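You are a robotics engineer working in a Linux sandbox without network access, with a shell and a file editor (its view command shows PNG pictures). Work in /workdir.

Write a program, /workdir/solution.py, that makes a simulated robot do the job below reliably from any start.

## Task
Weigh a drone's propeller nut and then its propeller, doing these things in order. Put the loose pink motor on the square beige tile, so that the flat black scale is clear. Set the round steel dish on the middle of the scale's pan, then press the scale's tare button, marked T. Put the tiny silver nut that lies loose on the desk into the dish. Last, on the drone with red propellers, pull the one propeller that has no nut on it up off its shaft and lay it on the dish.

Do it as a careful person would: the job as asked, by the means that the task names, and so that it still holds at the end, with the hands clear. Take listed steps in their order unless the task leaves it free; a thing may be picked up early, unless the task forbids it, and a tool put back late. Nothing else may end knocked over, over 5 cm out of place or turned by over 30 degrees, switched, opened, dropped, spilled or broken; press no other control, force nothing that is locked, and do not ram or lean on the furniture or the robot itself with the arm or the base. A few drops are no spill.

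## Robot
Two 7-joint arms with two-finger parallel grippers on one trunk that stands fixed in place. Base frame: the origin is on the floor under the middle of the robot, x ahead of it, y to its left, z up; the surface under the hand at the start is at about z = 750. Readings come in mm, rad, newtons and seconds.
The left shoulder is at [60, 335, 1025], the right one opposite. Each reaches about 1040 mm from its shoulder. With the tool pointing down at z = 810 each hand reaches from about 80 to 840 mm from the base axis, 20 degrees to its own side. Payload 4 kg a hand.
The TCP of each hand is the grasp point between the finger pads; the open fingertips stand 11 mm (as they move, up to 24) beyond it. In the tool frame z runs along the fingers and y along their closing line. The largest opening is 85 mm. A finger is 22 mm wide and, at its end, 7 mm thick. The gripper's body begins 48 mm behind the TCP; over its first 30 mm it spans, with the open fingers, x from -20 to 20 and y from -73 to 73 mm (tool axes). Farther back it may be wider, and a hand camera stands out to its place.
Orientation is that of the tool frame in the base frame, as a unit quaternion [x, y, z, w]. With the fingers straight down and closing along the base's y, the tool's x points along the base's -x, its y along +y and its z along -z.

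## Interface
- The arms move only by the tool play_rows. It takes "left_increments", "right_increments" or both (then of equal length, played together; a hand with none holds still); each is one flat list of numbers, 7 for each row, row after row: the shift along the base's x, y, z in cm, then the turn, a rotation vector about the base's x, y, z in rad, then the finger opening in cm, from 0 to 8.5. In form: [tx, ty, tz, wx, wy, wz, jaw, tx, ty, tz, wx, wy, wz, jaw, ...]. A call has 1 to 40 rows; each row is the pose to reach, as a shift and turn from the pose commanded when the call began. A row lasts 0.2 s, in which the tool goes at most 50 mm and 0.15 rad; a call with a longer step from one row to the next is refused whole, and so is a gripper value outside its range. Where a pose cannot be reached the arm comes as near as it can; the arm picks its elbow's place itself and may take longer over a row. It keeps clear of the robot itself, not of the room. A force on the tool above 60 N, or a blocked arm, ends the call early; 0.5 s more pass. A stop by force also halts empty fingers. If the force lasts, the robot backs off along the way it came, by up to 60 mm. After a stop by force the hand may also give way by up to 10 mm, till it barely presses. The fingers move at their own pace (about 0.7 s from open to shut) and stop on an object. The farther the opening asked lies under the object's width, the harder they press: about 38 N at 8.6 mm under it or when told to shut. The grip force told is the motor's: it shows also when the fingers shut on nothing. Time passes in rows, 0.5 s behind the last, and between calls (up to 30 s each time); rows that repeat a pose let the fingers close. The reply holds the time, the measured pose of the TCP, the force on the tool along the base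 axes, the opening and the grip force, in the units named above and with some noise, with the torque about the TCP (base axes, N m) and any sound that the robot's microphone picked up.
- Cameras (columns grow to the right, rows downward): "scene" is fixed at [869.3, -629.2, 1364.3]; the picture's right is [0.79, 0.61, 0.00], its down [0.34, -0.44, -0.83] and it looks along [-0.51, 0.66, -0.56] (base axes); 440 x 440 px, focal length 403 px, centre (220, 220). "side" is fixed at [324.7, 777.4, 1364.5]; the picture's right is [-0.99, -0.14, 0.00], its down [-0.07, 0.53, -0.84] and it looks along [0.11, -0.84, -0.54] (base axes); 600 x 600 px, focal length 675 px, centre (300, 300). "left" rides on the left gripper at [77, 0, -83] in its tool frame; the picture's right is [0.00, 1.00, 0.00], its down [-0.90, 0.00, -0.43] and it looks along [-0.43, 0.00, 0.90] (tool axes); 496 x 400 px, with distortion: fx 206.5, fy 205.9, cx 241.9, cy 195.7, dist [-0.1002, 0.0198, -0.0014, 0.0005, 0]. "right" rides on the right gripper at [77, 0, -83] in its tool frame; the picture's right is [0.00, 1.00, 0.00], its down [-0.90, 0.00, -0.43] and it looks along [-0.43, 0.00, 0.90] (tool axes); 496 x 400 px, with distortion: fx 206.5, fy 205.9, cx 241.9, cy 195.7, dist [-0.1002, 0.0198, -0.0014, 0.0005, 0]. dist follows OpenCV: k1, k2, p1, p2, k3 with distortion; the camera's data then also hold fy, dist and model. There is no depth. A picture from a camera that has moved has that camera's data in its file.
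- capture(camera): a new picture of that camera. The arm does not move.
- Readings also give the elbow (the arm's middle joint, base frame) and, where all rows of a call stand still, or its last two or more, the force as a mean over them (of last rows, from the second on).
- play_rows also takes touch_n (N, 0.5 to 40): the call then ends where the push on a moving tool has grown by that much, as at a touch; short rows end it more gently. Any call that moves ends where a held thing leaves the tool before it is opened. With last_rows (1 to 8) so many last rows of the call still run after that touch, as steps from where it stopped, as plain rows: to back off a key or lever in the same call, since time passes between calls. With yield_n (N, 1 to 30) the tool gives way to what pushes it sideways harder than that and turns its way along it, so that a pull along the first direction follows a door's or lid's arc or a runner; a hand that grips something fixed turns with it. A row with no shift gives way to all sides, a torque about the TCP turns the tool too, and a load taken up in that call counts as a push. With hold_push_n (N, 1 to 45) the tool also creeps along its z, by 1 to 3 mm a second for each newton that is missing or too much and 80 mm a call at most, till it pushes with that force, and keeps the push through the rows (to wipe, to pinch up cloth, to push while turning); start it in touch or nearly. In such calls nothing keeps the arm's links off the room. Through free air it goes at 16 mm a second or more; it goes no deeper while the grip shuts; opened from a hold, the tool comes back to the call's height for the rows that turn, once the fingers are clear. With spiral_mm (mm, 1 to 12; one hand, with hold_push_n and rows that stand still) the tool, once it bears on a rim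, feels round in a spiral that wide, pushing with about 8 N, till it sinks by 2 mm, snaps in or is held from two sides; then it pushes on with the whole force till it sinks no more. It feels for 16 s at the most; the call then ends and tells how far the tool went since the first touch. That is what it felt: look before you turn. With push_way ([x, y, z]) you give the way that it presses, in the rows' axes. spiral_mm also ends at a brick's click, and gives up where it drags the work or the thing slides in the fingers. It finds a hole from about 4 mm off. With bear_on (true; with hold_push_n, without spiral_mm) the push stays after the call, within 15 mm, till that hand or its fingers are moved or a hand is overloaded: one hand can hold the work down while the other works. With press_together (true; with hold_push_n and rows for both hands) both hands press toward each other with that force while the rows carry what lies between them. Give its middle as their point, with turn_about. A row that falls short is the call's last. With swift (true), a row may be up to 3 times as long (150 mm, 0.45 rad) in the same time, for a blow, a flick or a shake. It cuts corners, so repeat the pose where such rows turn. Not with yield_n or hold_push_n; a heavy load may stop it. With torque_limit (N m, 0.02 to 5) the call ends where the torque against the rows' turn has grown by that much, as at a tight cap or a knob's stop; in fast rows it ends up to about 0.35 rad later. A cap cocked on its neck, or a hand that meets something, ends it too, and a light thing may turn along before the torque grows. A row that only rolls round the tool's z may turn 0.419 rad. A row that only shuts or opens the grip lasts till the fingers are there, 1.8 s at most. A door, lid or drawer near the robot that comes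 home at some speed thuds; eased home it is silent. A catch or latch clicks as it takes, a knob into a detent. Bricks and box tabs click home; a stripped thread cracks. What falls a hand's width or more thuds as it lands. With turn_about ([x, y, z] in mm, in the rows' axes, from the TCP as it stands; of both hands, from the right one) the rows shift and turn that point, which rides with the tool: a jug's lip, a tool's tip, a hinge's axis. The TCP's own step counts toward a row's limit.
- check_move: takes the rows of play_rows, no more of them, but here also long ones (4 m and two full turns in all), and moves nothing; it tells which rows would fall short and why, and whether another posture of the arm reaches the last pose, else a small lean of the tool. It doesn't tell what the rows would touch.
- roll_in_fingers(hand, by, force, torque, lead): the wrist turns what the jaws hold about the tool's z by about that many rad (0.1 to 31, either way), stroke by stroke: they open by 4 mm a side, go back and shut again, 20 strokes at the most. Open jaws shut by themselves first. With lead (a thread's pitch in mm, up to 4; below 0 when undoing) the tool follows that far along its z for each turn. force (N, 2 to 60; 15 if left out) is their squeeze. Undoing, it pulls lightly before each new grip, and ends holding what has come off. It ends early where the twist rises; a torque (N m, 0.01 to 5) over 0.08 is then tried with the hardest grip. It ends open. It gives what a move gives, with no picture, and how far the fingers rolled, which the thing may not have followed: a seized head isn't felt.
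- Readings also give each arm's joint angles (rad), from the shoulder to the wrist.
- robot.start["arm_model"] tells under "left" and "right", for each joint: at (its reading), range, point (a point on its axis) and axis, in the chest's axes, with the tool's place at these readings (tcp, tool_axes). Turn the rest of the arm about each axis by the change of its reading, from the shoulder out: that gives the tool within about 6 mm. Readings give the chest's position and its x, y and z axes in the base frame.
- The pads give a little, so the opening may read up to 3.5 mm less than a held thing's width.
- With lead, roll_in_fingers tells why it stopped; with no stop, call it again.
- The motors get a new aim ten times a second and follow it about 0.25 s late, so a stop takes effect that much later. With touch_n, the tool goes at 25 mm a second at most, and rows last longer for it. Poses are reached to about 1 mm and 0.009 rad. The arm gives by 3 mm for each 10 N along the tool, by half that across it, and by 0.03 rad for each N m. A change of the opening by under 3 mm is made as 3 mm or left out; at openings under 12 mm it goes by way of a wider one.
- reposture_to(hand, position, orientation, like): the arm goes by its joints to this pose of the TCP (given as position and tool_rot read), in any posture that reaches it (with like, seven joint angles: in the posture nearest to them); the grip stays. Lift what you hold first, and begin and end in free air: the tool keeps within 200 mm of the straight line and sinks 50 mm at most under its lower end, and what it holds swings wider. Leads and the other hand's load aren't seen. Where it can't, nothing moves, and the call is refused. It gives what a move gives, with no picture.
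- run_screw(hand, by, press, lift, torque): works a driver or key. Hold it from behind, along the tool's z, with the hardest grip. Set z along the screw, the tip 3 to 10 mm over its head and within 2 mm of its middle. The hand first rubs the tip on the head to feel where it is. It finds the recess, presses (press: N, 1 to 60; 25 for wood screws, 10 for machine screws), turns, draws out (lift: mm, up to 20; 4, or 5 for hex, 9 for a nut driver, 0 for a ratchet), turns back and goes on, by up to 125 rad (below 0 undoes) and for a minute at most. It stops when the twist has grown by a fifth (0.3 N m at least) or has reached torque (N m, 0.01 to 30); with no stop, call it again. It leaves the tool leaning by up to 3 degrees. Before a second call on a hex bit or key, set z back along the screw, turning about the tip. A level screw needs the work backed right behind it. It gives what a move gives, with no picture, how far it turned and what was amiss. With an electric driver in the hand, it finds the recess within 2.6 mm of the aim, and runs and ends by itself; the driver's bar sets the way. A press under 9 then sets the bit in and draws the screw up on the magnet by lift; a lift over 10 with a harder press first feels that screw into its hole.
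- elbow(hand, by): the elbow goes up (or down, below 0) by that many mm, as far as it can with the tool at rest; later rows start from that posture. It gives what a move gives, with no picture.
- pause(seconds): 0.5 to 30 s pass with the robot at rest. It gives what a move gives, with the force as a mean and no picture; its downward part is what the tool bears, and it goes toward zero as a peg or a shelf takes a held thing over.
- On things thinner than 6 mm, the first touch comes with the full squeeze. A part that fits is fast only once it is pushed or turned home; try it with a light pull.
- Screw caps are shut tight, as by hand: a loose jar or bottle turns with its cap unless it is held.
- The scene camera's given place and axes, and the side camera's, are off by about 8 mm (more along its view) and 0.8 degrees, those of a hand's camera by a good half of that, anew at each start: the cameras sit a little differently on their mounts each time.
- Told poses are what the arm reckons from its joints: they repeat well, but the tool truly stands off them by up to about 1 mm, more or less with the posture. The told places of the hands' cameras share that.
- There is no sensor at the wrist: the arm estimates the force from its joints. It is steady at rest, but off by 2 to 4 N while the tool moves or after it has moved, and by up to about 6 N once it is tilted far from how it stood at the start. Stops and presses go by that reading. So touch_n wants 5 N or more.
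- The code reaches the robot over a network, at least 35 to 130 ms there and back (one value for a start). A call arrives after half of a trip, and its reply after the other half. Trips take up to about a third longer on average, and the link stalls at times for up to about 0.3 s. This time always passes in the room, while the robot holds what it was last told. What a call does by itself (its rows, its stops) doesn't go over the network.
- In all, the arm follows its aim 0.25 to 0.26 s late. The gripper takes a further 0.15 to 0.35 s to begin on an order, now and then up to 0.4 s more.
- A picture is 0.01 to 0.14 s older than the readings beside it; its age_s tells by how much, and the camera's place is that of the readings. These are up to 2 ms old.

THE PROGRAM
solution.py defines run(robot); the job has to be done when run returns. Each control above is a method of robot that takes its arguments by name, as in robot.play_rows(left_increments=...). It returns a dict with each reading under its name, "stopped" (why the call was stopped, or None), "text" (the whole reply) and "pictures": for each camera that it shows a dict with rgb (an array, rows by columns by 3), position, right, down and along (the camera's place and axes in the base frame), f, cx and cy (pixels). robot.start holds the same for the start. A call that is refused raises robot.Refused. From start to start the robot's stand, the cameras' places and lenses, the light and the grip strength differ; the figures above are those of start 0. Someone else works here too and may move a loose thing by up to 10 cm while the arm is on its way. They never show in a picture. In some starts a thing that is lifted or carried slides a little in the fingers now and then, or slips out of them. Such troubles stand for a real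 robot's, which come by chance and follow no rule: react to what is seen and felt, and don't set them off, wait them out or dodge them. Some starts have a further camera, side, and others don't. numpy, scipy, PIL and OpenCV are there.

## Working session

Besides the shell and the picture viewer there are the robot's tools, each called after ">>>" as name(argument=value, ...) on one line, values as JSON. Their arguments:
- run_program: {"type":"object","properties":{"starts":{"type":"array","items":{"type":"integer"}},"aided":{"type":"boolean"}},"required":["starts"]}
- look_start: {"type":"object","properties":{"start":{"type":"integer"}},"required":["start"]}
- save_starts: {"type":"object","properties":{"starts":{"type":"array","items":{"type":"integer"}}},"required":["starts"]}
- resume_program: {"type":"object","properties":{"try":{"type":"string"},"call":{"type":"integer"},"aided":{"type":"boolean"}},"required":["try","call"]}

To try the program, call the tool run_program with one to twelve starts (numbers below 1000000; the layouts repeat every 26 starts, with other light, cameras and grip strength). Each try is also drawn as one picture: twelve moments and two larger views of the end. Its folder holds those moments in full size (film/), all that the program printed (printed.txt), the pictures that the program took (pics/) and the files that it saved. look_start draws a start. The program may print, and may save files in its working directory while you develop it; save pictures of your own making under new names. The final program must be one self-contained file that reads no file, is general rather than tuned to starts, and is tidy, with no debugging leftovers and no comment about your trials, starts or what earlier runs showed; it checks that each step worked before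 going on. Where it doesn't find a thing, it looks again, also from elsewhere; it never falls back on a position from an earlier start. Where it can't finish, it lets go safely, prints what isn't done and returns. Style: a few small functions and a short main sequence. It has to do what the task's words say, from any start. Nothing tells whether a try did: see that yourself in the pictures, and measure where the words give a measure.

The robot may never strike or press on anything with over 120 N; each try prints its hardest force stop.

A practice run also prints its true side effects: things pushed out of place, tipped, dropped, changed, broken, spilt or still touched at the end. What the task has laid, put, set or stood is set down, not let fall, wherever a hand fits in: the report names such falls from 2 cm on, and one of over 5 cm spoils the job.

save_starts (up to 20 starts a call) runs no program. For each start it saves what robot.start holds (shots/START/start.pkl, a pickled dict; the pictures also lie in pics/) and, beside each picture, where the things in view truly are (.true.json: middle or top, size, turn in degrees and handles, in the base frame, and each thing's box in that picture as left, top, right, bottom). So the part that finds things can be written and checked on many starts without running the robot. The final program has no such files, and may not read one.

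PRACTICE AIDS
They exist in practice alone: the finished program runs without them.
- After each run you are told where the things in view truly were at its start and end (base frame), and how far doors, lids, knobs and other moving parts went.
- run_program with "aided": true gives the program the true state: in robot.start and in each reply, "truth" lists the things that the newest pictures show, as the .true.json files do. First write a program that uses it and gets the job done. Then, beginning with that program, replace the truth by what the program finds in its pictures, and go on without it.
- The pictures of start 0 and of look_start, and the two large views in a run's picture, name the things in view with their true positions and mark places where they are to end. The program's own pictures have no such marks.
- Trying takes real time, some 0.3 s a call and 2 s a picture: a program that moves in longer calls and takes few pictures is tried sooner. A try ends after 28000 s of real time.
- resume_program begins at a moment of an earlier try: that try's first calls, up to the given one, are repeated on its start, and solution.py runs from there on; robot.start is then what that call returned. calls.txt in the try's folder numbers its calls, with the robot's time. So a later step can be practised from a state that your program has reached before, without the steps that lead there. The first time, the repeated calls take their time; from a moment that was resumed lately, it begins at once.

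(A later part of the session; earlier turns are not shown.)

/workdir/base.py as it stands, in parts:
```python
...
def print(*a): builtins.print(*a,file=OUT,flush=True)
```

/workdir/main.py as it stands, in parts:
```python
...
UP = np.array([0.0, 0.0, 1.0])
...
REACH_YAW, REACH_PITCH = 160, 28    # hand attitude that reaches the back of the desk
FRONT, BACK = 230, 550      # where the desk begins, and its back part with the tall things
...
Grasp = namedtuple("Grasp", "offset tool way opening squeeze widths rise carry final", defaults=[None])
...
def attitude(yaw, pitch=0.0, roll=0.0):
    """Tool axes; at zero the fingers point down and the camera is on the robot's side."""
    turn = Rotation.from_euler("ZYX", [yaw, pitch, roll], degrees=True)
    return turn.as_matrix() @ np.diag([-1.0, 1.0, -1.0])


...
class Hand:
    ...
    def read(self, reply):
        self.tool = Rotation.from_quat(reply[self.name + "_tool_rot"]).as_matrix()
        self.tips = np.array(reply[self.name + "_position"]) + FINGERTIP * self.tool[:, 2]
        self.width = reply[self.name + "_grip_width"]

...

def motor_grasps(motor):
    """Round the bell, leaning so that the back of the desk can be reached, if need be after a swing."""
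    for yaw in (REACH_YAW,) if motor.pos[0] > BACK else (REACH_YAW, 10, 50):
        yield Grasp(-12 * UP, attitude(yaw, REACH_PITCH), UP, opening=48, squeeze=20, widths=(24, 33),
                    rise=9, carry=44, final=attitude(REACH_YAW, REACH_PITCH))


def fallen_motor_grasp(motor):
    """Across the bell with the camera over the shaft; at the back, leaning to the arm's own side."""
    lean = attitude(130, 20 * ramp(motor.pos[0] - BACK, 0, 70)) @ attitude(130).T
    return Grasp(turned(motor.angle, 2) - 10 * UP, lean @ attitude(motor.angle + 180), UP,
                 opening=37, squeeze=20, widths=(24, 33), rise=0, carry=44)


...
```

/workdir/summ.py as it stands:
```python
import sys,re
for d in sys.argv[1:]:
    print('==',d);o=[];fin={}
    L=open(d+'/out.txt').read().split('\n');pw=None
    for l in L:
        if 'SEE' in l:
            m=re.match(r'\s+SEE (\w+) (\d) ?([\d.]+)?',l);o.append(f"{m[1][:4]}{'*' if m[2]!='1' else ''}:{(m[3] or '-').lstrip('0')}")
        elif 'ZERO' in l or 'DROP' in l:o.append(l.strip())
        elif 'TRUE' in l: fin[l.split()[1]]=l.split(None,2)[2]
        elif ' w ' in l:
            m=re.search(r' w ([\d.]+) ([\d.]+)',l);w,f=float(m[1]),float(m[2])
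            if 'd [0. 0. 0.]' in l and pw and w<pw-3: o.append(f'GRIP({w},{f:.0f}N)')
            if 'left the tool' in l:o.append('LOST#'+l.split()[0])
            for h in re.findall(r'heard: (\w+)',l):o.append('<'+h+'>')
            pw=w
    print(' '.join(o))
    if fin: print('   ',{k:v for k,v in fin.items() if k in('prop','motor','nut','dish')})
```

>>> run_program(starts=[30,31,32,33,34,35], aided=true)

```text
start 30: the program ran to its end; ended at 321 s after 155 calls; force stops 0; side effects: none; picture: runs/025_start30/film.png
truly, at the start (base frame, mm): spare 2306 motor middle [440.0, 50.0, 774.0], turned -90.0 degrees; ceramic charging tile top [800.0, -10.0, 756.0], turned -90.0 degrees; parts dish middle [430.0, 240.0, 762.0], turned -90.0 degrees; kitchen scale pan top [448.0, 50.0, 768.0], turned -90.0 degrees; kitchen scale tare button middle [344.0, -5.0, 769.0], slid to -0.0 (shut 0.0, open 2.0); propeller nut middle [460.0, -100.0, 754.0], turned -90.0 degrees; nut dish top [430.0, 240.0, 757.0], turned -90.0 degrees; red drone nose starboard motor middle [415.0, -241.0, 776.0], turned to 0.0 degrees (shut 0.0, open 360.0); red drone nose strap tab middle [477.0, -303.0, 796.0], turned to -0.0 degrees (shut 0.0, open 70.0); propeller nut middle [547.0, -263.0, 794.0], turned -90.0 degrees; red drone nose battery strap middle [472.0, -328.0, 790.0], slid to -0.0 (shut -3.0, open 3.0); red nose starboard propeller middle [408.0, -250.0, 786.0], turned -90.0 degrees; red tail starboard propeller middle [544.0, -251.0, 786.0], turned -90.0 degrees; red drone power socket middle [565.0, -351.0, 807.0], turned to 8.0 degrees (shut -15.0, open 45.0); red drone tail battery strap middle [511.0, -360.0, 792.0], slid to -0.0 (shut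 -3.0, open 3.0); red drone tail starboard motor middle [547.0, -263.0, 776.0], turned to -0.3 degrees (shut 0.0, open 360.0)
truly, at the end (base frame, mm): spare 2306 motor middle [792.0, -10.0, 762.0], turned -92.0 degrees; ceramic charging tile top [800.0, -10.0, 756.0], turned -90.0 degrees; parts dish middle [449.0, 51.0, 780.0], turned -88.0 degrees; kitchen scale pan top [448.0, 50.0, 768.0], turned -90.0 degrees; kitchen scale tare button middle [344.0, -5.0, 769.0], slid to -0.0 (shut 0.0, open 2.0); propeller nut middle [450.0, 51.0, 779.0], turned -90.0 degrees; nut dish top [449.0, 51.0, 775.0], turned -88.0 degrees; red drone nose starboard motor middle [415.0, -241.0, 776.0], turned to -2.4 degrees (shut 0.0, open 360.0); propeller nut middle [387.0, -419.0, 793.0], turned -87.0 degrees; red nose port propeller middle [391.0, -431.0, 785.0], turned -87.0 degrees; propeller nut middle [423.0, -474.0, 795.0], turned -91.0 degrees; amber nose starboard propeller middle [428.0, -462.0, 788.0], turned -91.0 degrees; red drone nose port motor middle [387.0, -419.0, 775.0], turned to 2.0 degrees (shut 0.0, open 360.0); red drone tail strap tab middle [508.0, -384.0, 797.0], turned to -0.0 degrees (shut 0.0, open 70.0); red drone nose battery strap middle [473.0, -327.0, 790.0], slid to -0.0 (shut -3.0, open 3.0); red drone nose strap tab middle [476.0, -302.0, 796.0], turned to -0.0 degrees (shut 0.0, open 70.0)
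truly, parts that move: kitchen scale tare button slides from 0 (shut) to 2 (open) mm: -0 at the start, -0 to 1.5 on the way, -0 at the end; red drone nose starboard motor turns from 0 (shut) to 360 (open) degrees: 0 at the start, -2.4 to 0.1 on the way, -2.4 at the end; red drone nose strap tab turns from 0 (shut) to 70 (open) degrees: -0 at the start, -0 to -0 on the way, -0 at the end; red drone nose battery strap slides from -3 (shut) to 3 (open) mm: -0 at the start, -0 to -0 on the way, -0 at the end; red drone power socket turns from -15 (shut) to 45 (open) degrees: 8 at the start, 8 to 8 on the way, 8 at the end; red drone tail battery strap slides from -3 (shut) to 3 (open) mm: -0 at the start, -0 to -0 on the way, -0 at the end; red drone tail starboard motor turns from 0 (shut) to 360 (open) degrees: -0.3 at the start, -0.3 to 1.2 on the way, 1.2 at the end; red drone nose port motor turns from 0 (shut) to 360 (open) degrees: 0.3 at the start, 0.3 to 2 on the way, 2 at the end

start 31: the program ran to its end; ended at 331 s after 156 calls; force stops 0; side effects: none; picture: runs/025_start31/film.png
truly, at the start (base frame, mm): spare 2306 motor middle [390.0, 100.0, 774.0], turned -90.0 degrees; ceramic charging tile top [750.0, 40.0, 756.0], turned -90.0 degrees; parts dish middle [380.0, 290.0, 762.0], turned -90.0 degrees; kitchen scale pan top [398.0, 100.0, 768.0], turned -90.0 degrees; kitchen scale tare button middle [294.0, 45.0, 769.0], slid to -0.0 (shut 0.0, open 2.0); propeller nut middle [410.0, -50.0, 754.0], turned -90.0 degrees; nut dish top [380.0, 290.0, 757.0], turned -90.0 degrees; red drone nose starboard motor middle [365.0, -191.0, 776.0], turned to 0.0 degrees (shut 0.0, open 360.0); propeller nut middle [497.0,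 -213.0, 794.0], turned -90.0 degrees; red nose starboard propeller middle [358.0, -200.0, 786.0], turned -90.0 degrees; red tail starboard propeller middle [494.0, -201.0, 786.0], turned -90.0 degrees; red drone nose strap tab middle [427.0, -253.0, 796.0], turned to -0.0 degrees (shut 0.0, open 70.0); tied strap bundle middle [481.0, -153.0, 770.0], turned -88.0 degrees; red drone tail starboard motor middle [497.0, -213.0, 776.0], turned to -0.3 degrees (shut 0.0, open 360.0); yellow battery middle [545.0, 200.0, 768.0], turned -90.0 degrees; battery checker middle [565.0, 300.0, 766.0], turned 0.0 degrees
truly, at the end (base frame, mm): spare 2306 motor middle [743.0, 40.0, 762.0], turned -91.0 degrees; ceramic charging tile top [750.0, 40.0, 756.0], turned -90.0 degrees; parts dish middle [400.0, 102.0, 780.0], turned -89.0 degrees; kitchen scale pan top [398.0, 100.0, 768.0], turned -90.0 degrees; kitchen scale tare button middle [294.0, 45.0, 769.0], slid to -0.0 (shut 0.0, open 2.0); propeller nut middle [399.0, 103.0, 779.0], turned -90.0 degrees; nut dish top [400.0, 102.0, 775.0], turned -89.0 degrees; red drone nose starboard motor middle [364.0, -190.0, 776.0], turned to -4.1 degrees (shut 0.0, open 360.0); propeller nut middle [373.0, -424.0, 795.0], turned -91.0 degrees; amber nose starboard propeller middle [378.0, -412.0, 788.0], turned -91.0 degrees; propeller nut middle [467.0, -389.0, 793.0], turned -90.0 degrees; amber drone nose strap tab middle [434.0, -507.0, 810.0], turned to -0.0 degrees (shut 0.0, open 70.0); propeller nut middle [334.0, -368.0, 793.0], turned -89.0 degrees; red drone tail strap tab middle [456.0, -334.0, 797.0], turned to -0.0 degrees (shut 0.0, open 70.0); red tail port propeller middle [463.0, -377.0, 786.0], turned -90.0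 degrees; red nose port propeller middle [339.0, -379.0, 785.0], turned -89.0 degrees
truly, parts that move: kitchen scale tare button slides from 0 (shut) to 2 (open) mm: -0 at the start, -0 to 1.6 on the way, -0 at the end; red drone nose starboard motor turns from 0 (shut) to 360 (open) degrees: 0 at the start, -4.1 to 0 on the way, -4.1 at the end; red drone nose strap tab turns from 0 (shut) to 70 (open) degrees: -0 at the start, -0 to -0 on the way, -0 at the end; red drone tail starboard motor turns from 0 (shut) to 360 (open) degrees: -0.3 at the start, -0.3 to 0.7 on the way, 0.3 at the end; amber drone nose strap tab turns from 0 (shut) to 70 (open) degrees: -0 at the start, -0 to -0 on the way, -0 at the end; red drone tail strap tab turns from 0 (shut) to 70 (open) degrees: -0 at the start, -0 to -0 on the way, -0 at the end; spare 2306 motor bell turns from 0 (shut) to 360 (open) degrees: 0 at the start, -0.6 to 0.2 on the way, 0.2 at the end; charger stop button slides from 0 (shut) to 2 (open) mm: -0 at the start, -0 to -0 on the way, -0 at the end

start 32: the program ran to its end; ended at 331 s after 156 calls; force stops 0; side effects: none; picture: runs/025_start32/film.png
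truly, at the start (base frame, mm): spare 2306 motor middle [390.0, 50.0, 774.0], turned -90.0 degrees; ceramic charging tile top [750.0, -10.0, 756.0], turned -90.0 degrees; parts dish middle [380.0, 240.0, 762.0], turned -90.0 degrees; kitchen scale pan top [398.0, 50.0, 768.0], turned -90.0 degrees; kitchen scale tare button middle [294.0, -5.0, 769.0], slid to -0.0 (shut 0.0, open 2.0); propeller nut middle [410.0, -100.0, 754.0], turned -90.0 degrees; nut dish top [380.0, 240.0, 757.0], turned -90.0 degrees; red drone nose starboard motor middle [365.0, -241.0, 776.0], turned to 0.0 degrees (shut 0.0, open 360.0); red nose starboard propeller middle [358.0, -250.0, 786.0], turned -90.0 degrees; propeller nut middle [497.0, -263.0, 794.0], turned -90.0 degrees; spare 2306 motor bell middle [398.0, 50.0, 787.0], turned to 0.0 degrees (shut 0.0, open 360.0); red drone nose strap tab middle [426.0, -303.0, 796.0], turned to -0.0 degrees (shut 0.0, open 70.0); red tail starboard propeller middle [494.0, -251.0, 786.0], turned -90.0 degrees; tied strap bundle middle [481.0, -203.0, 770.0], turned -88.0 degrees; red drone tail starboard motor middle [497.0, -263.0, 776.0], turned to -0.3 degrees (shut 0.0, open 360.0); red drone nose battery strap middle [422.0, -328.0, 790.0], slid to -0.0 (shut -3.0, open 3.0)
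truly, at the end (base frame, mm): spare 2306 motor middle [742.0, -11.0, 762.0], turned -89.0 degrees; ceramic charging tile top [750.0, -10.0, 756.0], turned -90.0 degrees; parts dish middle [397.0, 53.0, 780.0], turned -88.0 degrees; kitchen scale pan top [398.0, 50.0, 768.0], turned -90.0 degrees; kitchen scale tare button middle [294.0, -5.0, 769.0], slid to -0.0 (shut 0.0, open 2.0); propeller nut middle [398.0, 54.0, 779.0], turned -89.0 degrees; nut dish top [397.0, 53.0, 775.0], turned -88.0 degrees; red drone nose starboard motor middle [364.0, -240.0, 776.0], turned to -1.6 degrees (shut 0.0, open 360.0); red drone tail strap tab middle [457.0, -384.0, 797.0], turned to -0.0 degrees (shut 0.0, open 70.0); propeller nut middle [335.0, -419.0, 793.0], turned -89.0 degrees; propeller nut middle [373.0, -474.0, 795.0], turned -90.0 degrees; red drone tail battery strap middle [461.0, -359.0, 792.0], slid to 0.0 (shut -3.0, open 3.0); propeller nut middle [468.0, -440.0, 793.0], turned -90.0 degrees; red drone nose battery strap middle [422.0, -327.0, 790.0], slid to -0.0 (shut -3.0, open 3.0); red nose port propeller middle [340.0, -430.0, 785.0], turned -89.0 degrees; amber nose starboard propeller middle [377.0, -462.0, 788.0], turned -90.0 degrees
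truly, parts that move: kitchen scale tare button slides from 0 (shut) to 2 (open) mm: -0 at the start, -0 to 1.5 on the way, -0 at the end; red drone nose starboard motor turns from 0 (shut) to 360 (open) degrees: 0 at the start, -1.6 to 3.9 on the way, -1.6 at the end; spare 2306 motor bell turns from 0 (shut) to 360 (open) degrees: 0 at the start, -1.2 to 0.1 on the way, -1.1 at the end; red drone nose strap tab turns from 0 (shut) to 70 (open) degrees: -0 at the start, -0 to -0 on the way, -0 at the end; red drone tail starboard motor turns from 0 (shut) to 360 (open) degrees: -0.3 at the start, -0.3 to 0.9 on the way, 0.8 at the end; red drone nose battery strap slides from -3 (shut) to 3 (open) mm: -0 at the start, -0 to -0 on the way, -0 at the end; red drone tail strap tab turns from 0 (shut) to 70 (open) degrees: -0 at the start, -0 to -0 on the way, -0 at the end; red drone tail battery strap slides from -3 (shut) to 3 (open) mm: -0 at the start, -0 to -0 on the way, 0 at the end

start 33: the program ran to its end; ended at 369 s after 174 calls; force stops 0; side effects: none; picture: runs/025_start33/film.png
truly, at the start (base frame, mm): spare 2306 motor middle [440.0, 50.0, 774.0], turned -90.0 degrees; ceramic charging tile top [800.0, -10.0, 756.0], turned -90.0 degrees; parts dish middle [430.0, 240.0, 762.0], turned -90.0 degrees; kitchen scale pan top [448.0, 50.0, 768.0], turned -90.0 degrees; kitchen scale tare button middle [344.0, -5.0, 769.0], slid to -0.0 (shut 0.0, open 2.0); propeller nut middle [460.0, -100.0, 754.0], turned -90.0 degrees; nut dish top [430.0, 240.0, 757.0], turned -90.0 degrees; red drone nose starboard motor middle [415.0, -241.0, 776.0], turned to 0.0 degrees (shut 0.0, open 360.0); propeller nut middle [547.0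, -263.0, 794.0], turned -90.0 degrees; red drone nose strap tab middle [476.0, -303.0, 796.0], turned to -0.0 degrees (shut 0.0, open 70.0); yellow battery middle [595.0, 150.0, 768.0], turned -90.0 degrees; red tail starboard propeller middle [544.0, -251.0, 786.0], turned -90.0 degrees; red nose starboard propeller middle [408.0, -250.0, 786.0], turned -90.0 degrees; spare 2306 motor bell middle [448.0, 50.0, 787.0], turned to 0.0 degrees (shut 0.0, open 360.0); red drone nose battery strap middle [472.0, -328.0, 790.0], slid to -0.0 (shut -3.0, open 3.0); red drone tail starboard motor middle [547.0, -263.0, 776.0], turned to -0.3 degrees (shut 0.0, open 360.0)
truly, at the end (base frame, mm): spare 2306 motor middle [792.0, -10.0, 762.0], turned -89.0 degrees; ceramic charging tile top [800.0, -10.0, 756.0], turned -90.0 degrees; parts dish middle [449.0, 52.0, 780.0], turned -86.0 degrees; kitchen scale pan top [448.0, 50.0, 768.0], turned -90.0 degrees; kitchen scale tare button middle [344.0, -5.0, 769.0], slid to -0.0 (shut 0.0, open 2.0); propeller nut middle [448.0, 53.0, 779.0], turned -90.0 degrees; nut dish top [449.0, 52.0, 775.0], turned -86.0 degrees; red drone nose starboard motor middle [415.0, -240.0, 776.0], turned to -4.6 degrees (shut 0.0, open 360.0); propeller nut middle [385.0, -418.0, 793.0], turned -89.0 degrees; red nose port propeller middle [389.0, -429.0, 785.0], turned -89.0 degrees; propeller nut middle [423.0, -474.0, 795.0], turned -90.0 degrees; amber nose starboard propeller middle [427.0, -462.0, 788.0], turned -90.0 degrees; red drone nose port motor middle [385.0, -418.0, 775.0], turned to 0.6 degrees (shut 0.0, open 360.0); red drone tail strap tab middle [507.0, -384.0, 797.0], turned to -0.0 degrees (shut 0.0, open 70.0); red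 drone nose battery strap middle [472.0, -327.0, 790.0], slid to -0.0 (shut -3.0, open 3.0); red drone nose strap tab middle [476.0, -302.0, 796.0], turned to -0.0 degrees (shut 0.0, open 70.0)
truly, parts that move: kitchen scale tare button slides from 0 (shut) to 2 (open) mm: -0 at the start, -0 to 1.5 on the way, -0 at the end; red drone nose starboard motor turns from 0 (shut) to 360 (open) degrees: 0 at the start, -4.6 to 0.5 on the way, -4.6 at the end; red drone nose strap tab turns from 0 (shut) to 70 (open) degrees: -0 at the start, -0 to -0 on the way, -0 at the end; spare 2306 motor bell turns from 0 (shut) to 360 (open) degrees: 0 at the start, -1.3 to 0.2 on the way, -1.3 at the end; red drone nose battery strap slides from -3 (shut) to 3 (open) mm: -0 at the start, -0 to -0 on the way, -0 at the end; red drone tail starboard motor turns from 0 (shut) to 360 (open) degrees: -0.3 at the start, -0.3 to 0.8 on the way, 0.4 at the end; red drone nose port motor turns from 0 (shut) to 360 (open) degrees: 0.3 at the start, 0.3 to 0.6 on the way, 0.6 at the end; red drone tail strap tab turns from 0 (shut) to 70 (open) degrees: -0 at the start, -0 to -0 on the way, -0 at the end

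start 34: the program ran to its end; ended at 372 s after 178 calls; force stops 0; side effects: none; picture: runs/025_start34/film.png
truly, at the start (base frame, mm): spare 2306 motor middle [390.0, 100.0, 774.0], turned -90.0 degrees; ceramic charging tile top [750.0, 40.0, 756.0], turned -90.0 degrees; parts dish middle [380.0, 290.0, 762.0], turned -90.0 degrees; kitchen scale pan top [398.0, 100.0, 768.0], turned -90.0 degrees; kitchen scale tare button middle [294.0, 45.0, 769.0], slid to -0.0 (shut 0.0, open 2.0); propeller nut middle [410.0, -50.0, 754.0], turned -90.0 degrees; nut dish top [380.0, 290.0, 757.0], turned -90.0 degrees; red drone nose starboard motor middle [365.0, -191.0, 776.0], turned to 0.0 degrees (shut 0.0, open 360.0); propeller nut middle [497.0, -213.0, 794.0], turned -90.0 degrees; red tail starboard propeller middle [494.0, -201.0, 786.0], turned -90.0 degrees; red drone power socket middle [515.0, -301.0, 807.0], turned to 8.0 degrees (shut -15.0, open 45.0); red drone tail starboard motor middle [497.0, -213.0, 776.0], turned to -0.3 degrees (shut 0.0, open 360.0); red drone nose strap tab middle [427.0, -253.0, 796.0], turned to -0.0 degrees (shut 0.0, open 70.0); tied strap bundle middle [481.0, -153.0, 770.0], turned -88.0 degrees; red drone power wires middle [504.0, -306.0, 788.0], turned to -0.0 degrees (shut -10.0, open 10.0); red drone nose battery strap middle [422.0, -278.0, 790.0], slid to -0.0 (shut -3.0, open 3.0)
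truly, at the end (base frame, mm): spare 2306 motor middle [742.0, 38.0, 762.0], turned -89.0 degrees; ceramic charging tile top [750.0, 40.0, 756.0], turned -90.0 degrees; parts dish middle [400.0, 103.0, 780.0], turned -86.0 degrees; kitchen scale pan top [398.0, 100.0, 768.0], turned -90.0 degrees; kitchen scale tare button middle [294.0, 45.0, 769.0], slid to -0.0 (shut 0.0, open 2.0); propeller nut middle [401.0, 103.0, 779.0], turned -90.0 degrees; nut dish top [400.0, 103.0, 775.0], turned -86.0 degrees; red drone nose starboard motor middle [365.0, -190.0, 776.0], turned to -4.0 degrees (shut 0.0, open 360.0); propeller nut middle [373.0, -424.0, 795.0], turned -90.0 degrees; amber nose starboard propeller middle [377.0, -412.0, 788.0], turned -90.0 degrees; propeller nut middle [468.0, -390.0, 793.0], turned -90.0 degrees; amber drone nose strap tab middle [434.0, -507.0, 810.0], turned to -0.0 degrees (shut 0.0, open 70.0); propeller nut middle [335.0, -368.0, 793.0], turned -90.0 degrees; red drone tail strap tab middle [457.0, -334.0, 797.0], turned to -0.0 degrees (shut 0.0, open 70.0); red tail port propeller middle [463.0, -378.0, 786.0], turned -90.0 degrees; red nose port propeller middle [339.0, -380.0, 785.0], turned -90.0 degrees
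truly, parts that move: kitchen scale tare button slides from 0 (shut) to 2 (open) mm: -0 at the start, -0 to 1.6 on the way, -0 at the end; red drone nose starboard motor turns from 0 (shut) to 360 (open) degrees: 0 at the start, -4.3 to 0 on the way, -4 at the end; red drone power socket turns from -15 (shut) to 45 (open) degrees: 8 at the start, 8 to 8 on the way, 8 at the end; red drone tail starboard motor turns from 0 (shut) to 360 (open) degrees: -0.3 at the start, -0.3 to 1.1 on the way, 1.1 at the end; red drone nose strap tab turns from 0 (shut) to 70 (open) degrees: -0 at the start, -0 to -0 on the way, -0 at the end; red drone power wires turns from -10 (shut) to 10 (open) degrees: -0 at the start, -0 to -0 on the way, -0 at the end; red drone nose battery strap slides from -3 (shut) to 3 (open) mm: -0 at the start, -0 to -0 on the way, -0 at the end; amber drone nose strap tab turns from 0 (shut) to 70 (open) degrees: -0 at the start, -0 to -0 on the way, -0 at the end

start 35: the program ran to its end; ended at 334 s after 156 calls; force stops 0; side effects: none; picture: runs/025_start35/film.png
truly, at the start (base frame, mm): spare 2306 motor middle [390.0, 50.0, 774.0], turned -90.0 degrees; ceramic charging tile top [750.0, -10.0, 756.0], turned -90.0 degrees; parts dish middle [380.0, 240.0, 762.0], turned -90.0 degrees; kitchen scale pan top [398.0, 50.0, 768.0], turned -90.0 degrees; kitchen scale tare button middle [294.0, -5.0, 769.0], slid to -0.0 (shut 0.0, open 2.0); propeller nut middle [410.0, -100.0, 754.0], turned -90.0 degrees; nut dish top [380.0, 240.0, 757.0], turned -90.0 degrees; red drone nose starboard motor middle [365.0, -241.0, 776.0], turned to 0.0 degrees (shut 0.0, open 360.0); propeller nut middle [497.0, -263.0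, 794.0], turned -90.0 degrees; red tail starboard propeller middle [494.0, -251.0, 786.0], turned -90.0 degrees; red drone tail starboard motor middle [497.0, -263.0, 776.0], turned to -0.3 degrees (shut 0.0, open 360.0); tied strap bundle middle [481.0, -203.0, 770.0], turned -88.0 degrees; red drone nose strap tab middle [426.0, -303.0, 796.0], turned to -0.0 degrees (shut 0.0, open 70.0); red drone power socket middle [515.0, -351.0, 807.0], turned to 8.0 degrees (shut -15.0, open 45.0); second speaker middle [678.0, -150.0, 837.0], turned -86.0 degrees; neck strap middle [580.0, -190.0, 763.0], its own corners [[589.0, -61.0, 751.0], [520.0, -149.0, 753.0], [520.0, -149.0, 774.0], [592.0, -61.0, 772.0]], 36% lying open
truly, at the end (base frame, mm): spare 2306 motor middle [740.0, -12.0, 762.0], turned -89.0 degrees; ceramic charging tile top [750.0, -10.0, 756.0], turned -90.0 degrees; parts dish middle [399.0, 51.0, 780.0], turned -88.0 degrees; kitchen scale pan top [398.0, 50.0, 768.0], turned -90.0 degrees; kitchen scale tare button middle [294.0, -5.0, 769.0], slid to -0.0 (shut 0.0, open 2.0); propeller nut middle [400.0, 51.0, 779.0], turned -90.0 degrees; nut dish top [399.0, 51.0, 775.0], turned -88.0 degrees; red drone nose starboard motor middle [364.0, -241.0, 776.0], turned to -1.9 degrees (shut 0.0, open 360.0); red drone tail strap tab middle [458.0, -384.0, 797.0], turned to -0.0 degrees (shut 0.0, open 70.0); propeller nut middle [336.0, -420.0, 793.0], turned -88.0 degrees; propeller nut middle [373.0, -474.0, 795.0], turned -91.0 degrees; red drone tail battery strap middle [462.0, -359.0, 792.0], slid to -0.0 (shut -3.0, open 3.0); propeller nut middle [469.0, -440.0, 793.0], turned -89.0 degrees; red drone nose battery strap middle [422.0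, -327.0, 790.0], slid to -0.0 (shut -3.0, open 3.0); red nose port propeller middle [341.0, -431.0, 785.0], turned -88.0 degrees; amber nose starboard propeller middle [378.0, -462.0, 788.0], turned -91.0 degrees
truly, parts that move: kitchen scale tare button slides from 0 (shut) to 2 (open) mm: -0 at the start, -0 to 1.6 on the way, -0 at the end; red drone nose starboard motor turns from 0 (shut) to 360 (open) degrees: 0 at the start, -2.3 to 0 on the way, -1.9 at the end; red drone tail starboard motor turns from 0 (shut) to 360 (open) degrees: -0.3 at the start, -0.3 to 0.8 on the way, 0.3 at the end; red drone nose strap tab turns from 0 (shut) to 70 (open) degrees: -0 at the start, -0 to -0 on the way, -0 at the end; red drone power socket turns from -15 (shut) to 45 (open) degrees: 8 at the start, 8 to 8 on the way, 8 at the end; red drone tail strap tab turns from 0 (shut) to 70 (open) degrees: -0 at the start, -0 to -0 on the way, -0 at the end; red drone tail battery strap slides from -3 (shut) to 3 (open) mm: -0 at the start, -0 to -0 on the way, -0 at the end; red drone nose battery strap slides from -3 (shut) to 3 (open) mm: -0 at the start, -0 to -0 on the way, -0 at the end
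```

```bash
cd /workdir && python summ.py runs/025_*; grep -h "CHECK\|out of reach" runs/025_*/out.txt | cut -c1-200 | sort | uniq -c; cat > jt.py <<'EOF'
import re,sys,numpy as np
np.set_printoptions(precision=1,suppress=True,linewidth=200)
for d in sys.argv[1:]:
    J={'l':[],'r':[]}
    for l in open(d+'/out.txt'):
        m=re.match(r'\s+(\d+) ([lr]) .* J \[(.*?)\] E \[(.*?)\]',l)
        if m: J[m[2]].append([*map(float,m[3].split()),*map(float,m[4].split())])
    for h in J:
        a=np.array(J[h]);print(d[-7:],h,a.min(0)[[0,1,2,3,4,5,6,9]],a.max(0)[:7])
EOF
python jt.py runs/025_*
```

```text
== runs/025_start30
tile*:.87 tile:.86 moto*:.96 moto:1.05 moto:.95 GRIP(28.9,26N) tile:.87 moto:1.01 scal*:.90 scal:1.07 dish*:.95 dish:.96 dish:.77 GRIP(5.7,25N) scal:1.10 dish:.99 scal:1.08 <click> scal:1.27 ZERO True dish:.98 nut*:.83 nut:.87 nut:.77 GRIP(9.6,16N) dish:.98 nut:.77 dish:.97 prop*:.57 prop:.94 prop:.78 GRIP(13.5,12N) <pop> dish:.92 prop:1.01
    {'motor': '[792.0, -10.0, 762.0] -92.0 0', 'dish': '[449.0, 51.0, 780.0] -88.0 0', 'nut': '[450.0, 51.0, 779.0] -90.0 0', 'prop': '[442.0, 43.0, 793.0] -89.0 0'}
== runs/025_start31
tile*:.89 tile:.86 moto*:1.01 moto:1.08 moto:.98 GRIP(28.8,28N) tile:.86 moto:1.03 scal*:.99 scal:.99 dish*:.95 dish:.98 dish:.74 GRIP(5.9,27N) scal:.96 dish:.97 scal:.92 <click> scal:1.00 ZERO True dish:.96 nut*:.79 nut:.85 nut:.79 GRIP(9.5,20N) dish:.97 nut:.78 dish:.96 prop*:.72 prop:1.02 prop:.88 GRIP(13.7,16N) <pop> dish:.90 prop:1.11
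    {'motor': '[743.0, 40.0, 762.0] -91.0 0', 'dish': '[400.0, 102.0, 780.0] -89.0 0', 'nut': '[399.0, 103.0, 779.0] -90.0 0', 'prop': '[392.0, 95.0, 793.0] -88.0 0'}
== runs/025_start32
tile*:.88 tile:.89 moto*:.97 moto:1.05 moto:.94 GRIP(28.8,23N) tile:.88 moto:.86 scal*:1.00 scal:1.24 dish*:.97 dish:.98 dish:.74 GRIP(6.1,28N) scal:1.45 dish:.99 scal:1.25 <click> scal:1.27 ZERO True dish:.98 nut*:.83 nut:.83 nut:.77 GRIP(9.6,14N) dish:.98 nut:.79 dish:.98 prop*:.54 prop:1.01 prop:.79 GRIP(13.6,12N) <pop> dish:.94 prop:1.11
    {'motor': '[742.0, -11.0, 762.0] -89.0 0', 'dish': '[397.0, 53.0, 780.0] -88.0 0', 'nut': '[398.0, 54.0, 779.0] -89.0 0', 'prop': '[387.0, 44.0, 794.0] -90.0 1'}
== runs/025_start33
tile*:.88 tile:.88 moto*:1.03 moto:1.02 moto:.91 GRIP(28.9,19N) tile:.88 moto:.96 scal*:.98 scal:1.29 dish*:.98 dish:.97 dish:- scal:1.29 dish:.98 dish:.98 dish:.73 GRIP(6.1,20N) scal:1.00 dish:.99 scal:1.26 <click> scal:1.22 ZERO True dish:.98 nut*:.82 nut:.86 nut:.77 GRIP(9.5,11N) dish:.98 nut:.79 dish:.98 prop*:.73 prop:.98 prop:.85 GRIP(13.7,10N) <pop> dish:.92 prop:1.00
    {'motor': '[792.0, -10.0, 762.0] -89.0 0', 'dish': '[449.0, 52.0, 780.0] -86.0 0', 'nut': '[448.0, 53.0, 779.0] -90.0 0', 'prop': '[442.0, 44.0, 793.0] -88.0 0'}
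== runs/025_start34
tile*:.85 tile:.84 moto*:.92 moto:1.03 moto:.95 GRIP(28.7,34N) tile:.87 moto:.96 scal*:.93 scal:1.37 dish*:.95 dish:.97 dish:.76 GRIP(0.0,27N) scal:1.26 dish:.95 dish:.98 dish:.73 GRIP(5.9,32N) scal:1.20 dish:.99 scal:1.05 <click> scal:1.10 ZERO True dish:.99 nut*:.80 nut:.84 nut:.78 GRIP(9.4,23N) dish:.98 nut:.77 dish:.98 prop*:.83 prop:1.02 prop:.90 GRIP(13.6,17N) <pop> dish:.93 prop:1.12
    {'motor': '[742.0, 38.0, 762.0] -89.0 0', 'dish': '[400.0, 103.0, 780.0] -86.0 0', 'nut': '[401.0, 103.0, 779.0] -90.0 0', 'prop': '[394.0, 94.0, 793.0] -90.0 0'}
== runs/025_start35
tile*:.84 tile:.85 moto*:.97 moto:1.04 moto:.90 GRIP(28.8,33N) tile:.87 moto:.96 scal*:.87 scal:1.08 dish*:.96 dish:.98 dish:.75 GRIP(5.9,40N) scal:1.08 dish:.99 scal:1.00 <click> scal:1.02 ZERO True dish:.98 nut*:.83 nut:.85 nut:.78 GRIP(9.5,19N) dish:.99 nut:.79 dish:.98 prop*:.49 prop:.99 prop:.79 GRIP(13.7,14N) <pop> dish:.92 prop:1.10
    {'motor': '[740.0, -12.0, 762.0] -89.0 0', 'dish': '[399.0, 51.0, 780.0] -88.0 0', 'nut': '[400.0, 51.0, 779.0] -90.0 0', 'prop': '[390.0, 42.0, 793.0] -90.0 1'}
     84   CHECK every row is in reach
start30 l [  -0.6   -0.    -0.6    0.5   -0.5   -0.2   -1.1 1201. ] [1.1 1.1 0.7 2.3 0.5 2.  2.7]
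start30 r [  -1.    -0.    -1.1    0.5   -0.1    0.5   -0.7 1276. ] [0.9 0.9 0.3 2.3 0.6 2.  2.6]
start31 l [  -1.1    0.1   -1.2    0.5   -0.    -1.3   -2.9 1223. ] [2.4 1.1 2.3 2.5 2.9 2.  2.6]
start31 r [  -0.6   -0.1   -0.7    0.5   -0.3    0.4   -0.8 1287. ] [1.1 0.9 0.6 2.4 0.4 2.  2.6]
start32 l [  -0.7   -0.4   -0.7    0.5   -0.6   -0.3   -1.3 1234. ] [1.8 1.1 1.6 2.4 0.7 2.  2.6]
start32 r [  -0.8   -0.1   -0.9    0.5   -0.2    0.4   -0.8 1279. ] [1.1 0.9 0.6 2.4 0.5 2.  2.6]
start33 l [  -0.7   -0.4   -0.7    0.5   -0.6   -0.2   -1.  1199. ] [1.8 1.1 1.7 2.3 0.5 2.  2.6]
start33 r [  -1.2    0.    -1.4    0.5   -0.     0.6   -0.8 1266. ] [0.8 1.  0.1 2.3 0.7 2.  2.3]
start34 l [  -0.5   -0.2   -1.1    0.5   -0.6   -0.4   -1.2 1250. ] [1.2 1.  0.6 2.5 0.7 2.  2.7]
start34 r [  -0.9   -0.1   -1.     0.5   -0.2    0.5   -0.9 1279. ] [1.  0.9 0.4 2.4 0.6 2.  2.5]
start35 l [  -0.7   -0.4   -0.7    0.5   -0.7   -0.3   -1.3 1235. ] [1.8 1.1 1.6 2.4 0.7 2.  2.6]
start35 r [  -0.9   -0.1   -1.     0.5   -0.2    0.4   -0.8 1278. ] [1.1 0.9 0.6 2.4 0.5 2.  2.5]
```

```bash
cd /workdir && grep " l [0-9]" runs/025_start31/out.txt | sed -E 's/ d \[[^]]*\]//; s/Fz [^ ]*//; s/stopped.*/STOP/' | cut -c1-140 | sed -n 5,70p
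```

```text
  10 l 16.3 [394.1, 197.6, 973.5] w 85.1 0.1  J [ 0.2  0.1 -0.5  2.   0.4  0.9  0.2] E [ 120.  326. 1441.]
  12 l 18.6 [640.5, 63.1, 990.7] w 85.1 0.2  J [ 0.3  0.5 -0.3  1.5  0.3  0.7 -0.3] E [ 265.  276. 1388.]
  14 l 21.1 [365.0, 172.0, 984.0] w 85.1 0.0  J [ 0.1  0.1 -0.4  2.   0.1  0.9 -0.2] E [  81.  333. 1445.]
  16 l 25.0 [612.6, 48.8, 981.1] w 85.1 0.0  J [ 0.3  0.5 -0.3  1.5  0.3  0.7 -0.4] E [ 253.  270. 1394.]
  17 l 26.2 [611.7, 49.4, 971.9] w 85.1 0.1  J [ 0.3  0.5 -0.2  1.6  0.4  0.6 -0.4] E [ 253.  266. 1393.]
  19 l 36.6 [334.7, 123.3, 974.6] w 85.1 0.1  J [ 0.3  0.1 -0.4  2.   0.1  1.  -0.4] E [ 114.  319. 1442.]
  20 l 39.5 [334.1, 122.5, 919.2] w 85.1 0.1  J [ 0.3  0.2 -0.4  2.1  0.2  0.8 -0.5] E [ 149.  305. 1435.]
  25 l 45.6 [387.2, 102.9, 916.9] w 48.4 0.0  J [ 0.7  0.2 -0.   2.3  0.8  0.3 -1.1] E [ 115.  287. 1440.]
  26 l 50.1 [387.7, 102.0, 825.1] w 48.4 0.1  J [ 1.4  0.6  0.9  2.5  0.9 -0.3 -1.3] E [ 115.  107. 1377.]
  28 l 55.9 [387.6, 102.1, 792.1] w 48.4 0.8  J [ 1.4  0.7  0.9  2.5  0.8 -0.5 -1.2] E [ 125.   54. 1335.] STOP
  29 l 56.7 [386.6, 102.3, 801.2] w 48.4 0.0  J [ 1.4  0.7  0.9  2.5  0.8 -0.4 -1.2] E [ 120.   69. 1349.]
  30 l 59.0 [387.6, 102.6, 801.3] w 28.8 27.5  J [ 1.4  0.7  0.9  2.5  0.8 -0.4 -1.2] E [ 121.   69. 1349.]
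  31 l 60.1 [387.2, 101.9, 814.9] w 28.8 27.1  J [ 1.3  0.6  0.8  2.5  0.9 -0.4 -1.3] E [ 120.   95. 1369.]
  32 l 64.3 [740.2, 42.7, 814.8] w 28.8 27.2  J [ 0.8  1.   0.8  1.3  2.1 -0.7 -2.5] E [ 326.   81. 1236.]
  33 l 69.2 [740.3, 42.4, 789.6] w 28.8 27.3  J [ 0.8  1.1  0.7  1.3  2.1 -0.6 -2.5] E [ 333.   79. 1223.] STOP
  34 l 70.9 [740.0, 42.3, 789.6] w 28.8 27.1  J [ 0.8  1.1  0.7  1.3  2.1 -0.6 -2.5] E [ 333.   79. 1223.] STOP
  35 l 72.5 [739.6, 42.6, 789.4] w 48.4 0.1  J [ 0.8  1.1  0.7  1.3  2.1 -0.6 -2.5] E [ 333.   79. 1224.]
  36 l 74.1 [740.0, 42.4, 849.4] w 48.4 0.2  J [ 0.8  1.   0.8  1.3  2.1 -0.7 -2.6] E [ 315.   81. 1249.]
  37 l 75.5 [739.8, 42.6, 970.9] w 85.1 0.0  J [ 0.8  0.9  0.9  1.1  2.3 -1.  -2.7] E [ 291.   99. 1290.]
  38 l 77.0 [611.6, 49.0, 971.3] w 85.1 0.0  J [ 1.1  0.6  1.   1.6  2.3 -0.8 -2.6] E [ 181.  103. 1358.]
  40 l 78.6 [725.6, 50.4, 970.5] w 85.1 0.0  J [ 0.8  0.8  0.9  1.2  2.3 -1.  -2.7] E [ 280.  101. 1301.]
  42 l 86.0 [267.6, 117.2, 973.0] w 85.1 0.0  J [ 2.4  0.7  2.2  2.3  2.4 -1.  -2.7] E [-130.  141. 1350.]
  43 l 89.1 [268.2, 116.3, 915.3] w 85.1 0.0  J [ 2.3  0.6  2.   2.4  2.3 -0.8 -2.6] E [-102.  131. 1359.]
  45 l 97.2 [268.1, 116.6, 972.1] w 85.1 0.1  J [ 2.4  0.7  2.2  2.3  2.4 -1.  -2.7] E [-130.  144. 1351.]
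  46 l 99.2 [317.9, 313.2, 973.9] w 85.1 0.1  J [ 2.   0.2  2.2  2.2  2.9 -1.  -2.4] E [  33.  231. 1433.]
  47 l 102.8 [316.5, 312.7, 905.3] w 85.1 0.0  J [ 1.4  0.1  1.5  2.4  2.9 -0.7 -2.5] E [  79.  281. 1442.]
  52 l 107.9 [392.4, 353.5, 902.8] w 28.0 0.0  J [ 0.4  0.6  1.   2.   2.4 -1.3 -1.9] E [ 276.  259. 1379.]
  53 l 111.2 [392.4, 353.1, 837.4] w 28.0 0.1  J [ 0.3  0.7  1.   2.1  2.2 -1.2 -1.7] E [ 324.  264. 1346.]
  55 l 119.0 [388.8, 330.0, 779.1] w 28.0 0.2  J [ 0.3  0.8  0.8  2.1  2.1 -1.1 -1.6] E [ 357.  259. 1314.] STOP
  56 l 119.7 [388.3, 331.0, 781.2] w 28.0 0.1  J [ 0.3  0.8  0.9  2.2  2.1 -1.1 -1.6] E [ 354.  256. 1317.]
  57 l 121.5 [388.1, 330.5, 782.9] w 5.9 26.9  J [ 0.3  0.8  0.9  2.1  2.1 -1.1 -1.6] E [ 354.  258. 1317.]
  58 l 123.9 [388.8, 331.2, 826.5] w 5.6 26.7  J [ 0.3  0.7  0.9  2.1  2.2 -1.1 -1.8] E [ 320.  251. 1346.]
  59 l 126.3 [406.0, 141.3, 827.2] w 5.6 26.4  J [ 0.8  0.7  0.8  2.1  2.  -1.  -2.2] E [ 252.  148. 1352.]
  60 l 131.2 [406.8, 141.3, 801.2] w 5.9 26.5  J [ 0.7  0.7  0.8  2.1  2.  -1.  -2.1] E [ 274.  144. 1336.] STOP
  61 l 132.7 [407.3, 141.9, 800.4] w 5.9 26.5  J [ 0.7  0.7  0.8  2.1  2.  -1.  -2.1] E [ 274.  145. 1336.] STOP
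  62 l 134.3 [407.2, 141.6, 799.5] w 28.0 0.0  J [ 0.8  0.7  0.8  2.1  2.  -1.  -2.1] E [ 270.  141. 1336.]
  63 l 135.7 [410.9, 163.8, 855.7] w 28.0 0.1  J [ 0.8  0.6  0.9  2.1  2.1 -1.1 -2.2] E [ 239.  167. 1369.]
  64 l 137.3 [410.7, 163.5, 971.6] w 85.1 0.1  J [ 0.9  0.4  1.   1.9  2.4 -1.3 -2.5] E [ 166.  210. 1414.]
  65 l 140.2 [269.5, 115.2, 973.1] w 85.1 0.2  J [ 2.3  0.8  2.2  2.3  2.3 -1.2 -2.5] E [-132.   88. 1311.]
  66 l 143.3 [269.2, 116.6, 915.0] w 85.1 0.1  J [ 2.2  0.8  2.   2.4  2.2 -0.9 -2.5] E [-110.   89. 1326.]
  68 l 148.6 [269.4, 115.5, 921.0] w 85.1 0.2  J [ 2.2  0.8  2.   2.4  2.2 -1.  -2.5] E [-113.   91. 1325.]
  69 l 151.9 [334.2, 123.3, 922.3] w 85.1 0.1  J [ 1.7  0.6  1.6  2.1  2.4 -1.1 -2.6] E [  29.   76. 1359.]
  71 l 153.3 [334.0, 123.5, 939.7] w 85.1 0.1  J [ 1.8  0.6  1.7  2.1  2.4 -1.1 -2.6] E [  22.   83. 1364.]
  72 l 156.6 [271.7, 117.5, 938.7] w 85.1 0.0  J [ 2.3  0.8  2.1  2.4  2.3 -1.  -2.5] E [-117.   91. 1322.]
  74 l 165.1 [294.7, 42.7, 939.4] w 0.0 20.6  J [ 1.8  0.6  1.5  1.9  2.5 -1.2 -2.9] E [   5.   80. 1359.]
  75 l 171.2 [294.8, 43.8, 807.4] w 0.0 20.9  J [ 1.6  0.8  1.2  2.1  2.2 -0.9 -2.7] E [  48.   22. 1312.]
  76 l 174.5 [294.9, 43.4, 792.9] w 0.0 18.5  J [ 1.6  0.8  1.1  2.1  2.1 -0.9 -2.7] E [  54.   15. 1304.] heard: click STOP
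  77 l 175.2 [294.9, 43.5, 807.2] w 0.0 20.1  J [ 1.6  0.8  1.2  2.1  2.2 -0.9 -2.7] E [  49.   23. 1313.]
  78 l 176.4 [294.5, 43.8, 915.1] w 85.1 0.0  J [ 1.8  0.6  1.4  2.   2.4 -1.1 -2.9] E [  13.   81. 1361.]
  79 l 180.2 [270.1, 114.7, 914.8] w 85.1 0.0  J [ 2.3  0.6  1.9  2.4  2.3 -0.7 -2.6] E [ -93.  143. 1370.]
  81 l 185.7 [269.6, 115.2, 1022.7] w 85.1 0.0  J [ 2.4  0.7  2.3  2.2  2.5 -1.2 -2.7] E [-137.  131. 1339.]
  82 l 189.7 [400.4, 400.0, 1023.1] w 85.1 0.1  J [ 0.9  0.3  1.3  1.8  2.9 -1.3 -1.6] E [ 142.  250. 1430.]
  154 l 326.2 [400.4, 399.7, 1024.5] w 85.1 0.1  J [ 0.9  0.3  1.3  1.8  2.9 -1.3 -1.6] E [ 141.  250. 1430.]
```

```bash
cd /workdir && cat > j6.py <<'EOF'
import re,sys
for d in sys.argv[1:]:
    print(d)
    for l in open(d+'/out.txt'):
        m=re.match(r'\s+(\d+) ([lr]) \S+ (\[.*?\]).* w (\S+).* J \[(.*?)\] E \[(.*?)\]',l)
        if m:
            j=[*map(float,m[5].split())]
            if j[5]<0.45 or j[3]>2.35: print('  ',m[1],m[2],m[3],m[4],j,m[6])
EOF
python j6.py runs/025_start3{0,2,4}
```

```text
runs/025_start30
   25 l [437.6, 53.3, 916.6] 48.4 [1.0, 0.3, 0.3, 2.1, 0.4, 0.3, -0.8]  137.  230. 1426.
   26 l [436.1, 52.1, 824.9] 48.4 [1.1, 0.5, 0.4, 2.2, 0.4, -0.1, -0.8]  172.  139. 1383.
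   28 l [436.8, 53.0, 791.9] 48.4 [1.1, 0.6, 0.4, 2.3, 0.4, -0.2, -0.8]  186.  106. 1358.
   29 l [436.4, 53.4, 800.5] 48.4 [1.1, 0.6, 0.4, 2.2, 0.4, -0.1, -0.8]  182.  115. 1365.
   30 l [436.5, 53.4, 800.6] 28.9 [1.1, 0.6, 0.4, 2.2, 0.4, -0.1, -0.8]  182.  115. 1365.
   31 l [437.4, 52.4, 815.8] 28.9 [1.1, 0.6, 0.4, 2.2, 0.4, -0.1, -0.8]  177.  131. 1376.
runs/025_start32
   25 l [387.2, 53.3, 916.3] 48.3 [1.1, 0.2, 0.3, 2.2, 0.6, 0.3, -1.0]  111.  243. 1433.
   26 l [386.9, 54.3, 825.0] 48.3 [1.3, 0.5, 0.6, 2.4, 0.6, -0.1, -1.2]  116.  115. 1383.
   28 l [387.9, 54.1, 791.7] 48.3 [1.4, 0.7, 0.7, 2.4, 0.6, -0.3, -1.2]  122.   69. 1349.
   29 l [387.6, 54.0, 801.0] 48.3 [1.4, 0.6, 0.7, 2.4, 0.6, -0.3, -1.2]  120.   82. 1359.
   30 l [387.5, 54.5, 800.7] 28.8 [1.4, 0.6, 0.7, 2.4, 0.6, -0.2, -1.2]  121.   83. 1360.
   31 l [387.3, 54.4, 814.9] 28.8 [1.3, 0.6, 0.6, 2.4, 0.7, -0.2, -1.2]  121.  104. 1375.
   131 r [301.9, -261.0, 882.3] 85.1 [0.3, 0.1, 0.1, 2.4, -0.0, 0.5, 0.1]   98. -323. 1444.
   139 r [367.9, -250.0, 801.1] 22.1 [0.1, 0.5, -0.2, 2.3, 0.2, 0.4, 1.5]  254. -309. 1398.
   140 r [367.7, -250.4, 803.3] 22.1 [0.1, 0.5, -0.2, 2.3, 0.2, 0.4, 1.5]  252. -310. 1399.
   141 r [368.0, -250.5, 803.0] 13.6 [0.1, 0.5, -0.2, 2.3, 0.2, 0.4, 1.5]  252. -310. 1399.
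runs/025_start34
   25 l [387.8, 103.4, 916.7] 48.3 [1.1, 0.2, 0.4, 2.3, 0.5, 0.2, -0.8]   99.  269. 1439.
   26 l [387.7, 103.8, 825.3] 48.3 [1.2, 0.5, 0.6, 2.5, 0.5, -0.2, -0.9]  140.  141. 1392.
   28 l [387.9, 102.8, 791.8] 48.3 [1.2, 0.6, 0.6, 2.5, 0.4, -0.4, -0.9]  159.   96. 1361.
   29 l [387.6, 103.3, 800.3] 48.3 [1.2, 0.6, 0.6, 2.5, 0.5, -0.3, -0.9]  155.  108. 1370.
   30 l [387.7, 103.1, 800.4] 28.7 [1.2, 0.6, 0.6, 2.5, 0.5, -0.3, -0.9]  155.  108. 1370.
   31 l [388.0, 102.7, 815.8] 28.7 [1.2, 0.5, 0.6, 2.5, 0.5, -0.3, -0.9]  146.  129. 1384.
   43 l [268.4, 114.2, 914.9] 85.0 [0.3, 0.1, -0.8, 2.4, 0.5, 0.5, -1.1]   80.  332. 1445.
   47 l [317.1, 311.0, 904.9] 85.0 [0.2, 0.0, 0.1, 2.4, -0.1, 0.7, 0.4]   80.  332. 1445.
   62 l [269.6, 114.6, 914.0] 85.0 [-0.0, 0.1, -1.1, 2.4, 0.6, 0.5, -1.2]   97.  340. 1444.
   68 l [270.9, 347.0, 922.5] 85.0 [-0.3, -0.1, -0.1, 2.4, -0.1, 0.7, 0.6]   14.  322. 1443.
   69 l [270.9, 347.1, 904.4] 85.0 [-0.3, -0.0, -0.1, 2.5, -0.1, 0.7, 0.6]   38.  329. 1445.
   88 l [269.4, 114.4, 914.5] 84.7 [0.3, 0.1, -0.8, 2.4, 0.5, 0.5, -1.1]   79.  332. 1445.
   90 l [269.7, 114.6, 921.6] 84.7 [0.2, 0.0, -0.8, 2.4, 0.4, 0.5, -1.0]   69.  335. 1446.
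   101 l [271.4, 114.0, 914.2] 85.0 [0.3, 0.1, -0.7, 2.4, 0.5, 0.5, -1.1]   84.  330. 1445.
   153 r [300.8, -216.6, 880.7] 85.0 [0.4, 0.1, -0.1, 2.4, 0.0, 0.6, -0.1]  112. -316. 1442.
```

```bash
cd /workdir && python - <<'EOF'
s=open('/workdir/main.py').read()
a=s.index('def motor_grasps');b=s.index('def fallen_motor_grasp')
s=s[:a]+'''def motor_grasps(motor):
    """Round the bell, leaning so that after a swing the hand reaches the back of the desk."""
    for yaw in (REACH_YAW, 130) if motor.pos[0] > BACK else (70, 10, 110):
        yield Grasp(-12 * UP, attitude(yaw, REACH_PITCH), UP, opening=60, squeeze=20,
                    widths=(24, 33), rise=11, carry=44, final=attitude(REACH_YAW, REACH_PITCH))


'''+s[b:]
open('/workdir/main.py','w').write(s)
EOF
cat main.py dbg.py > solution.py
```

```text
(no output)
```

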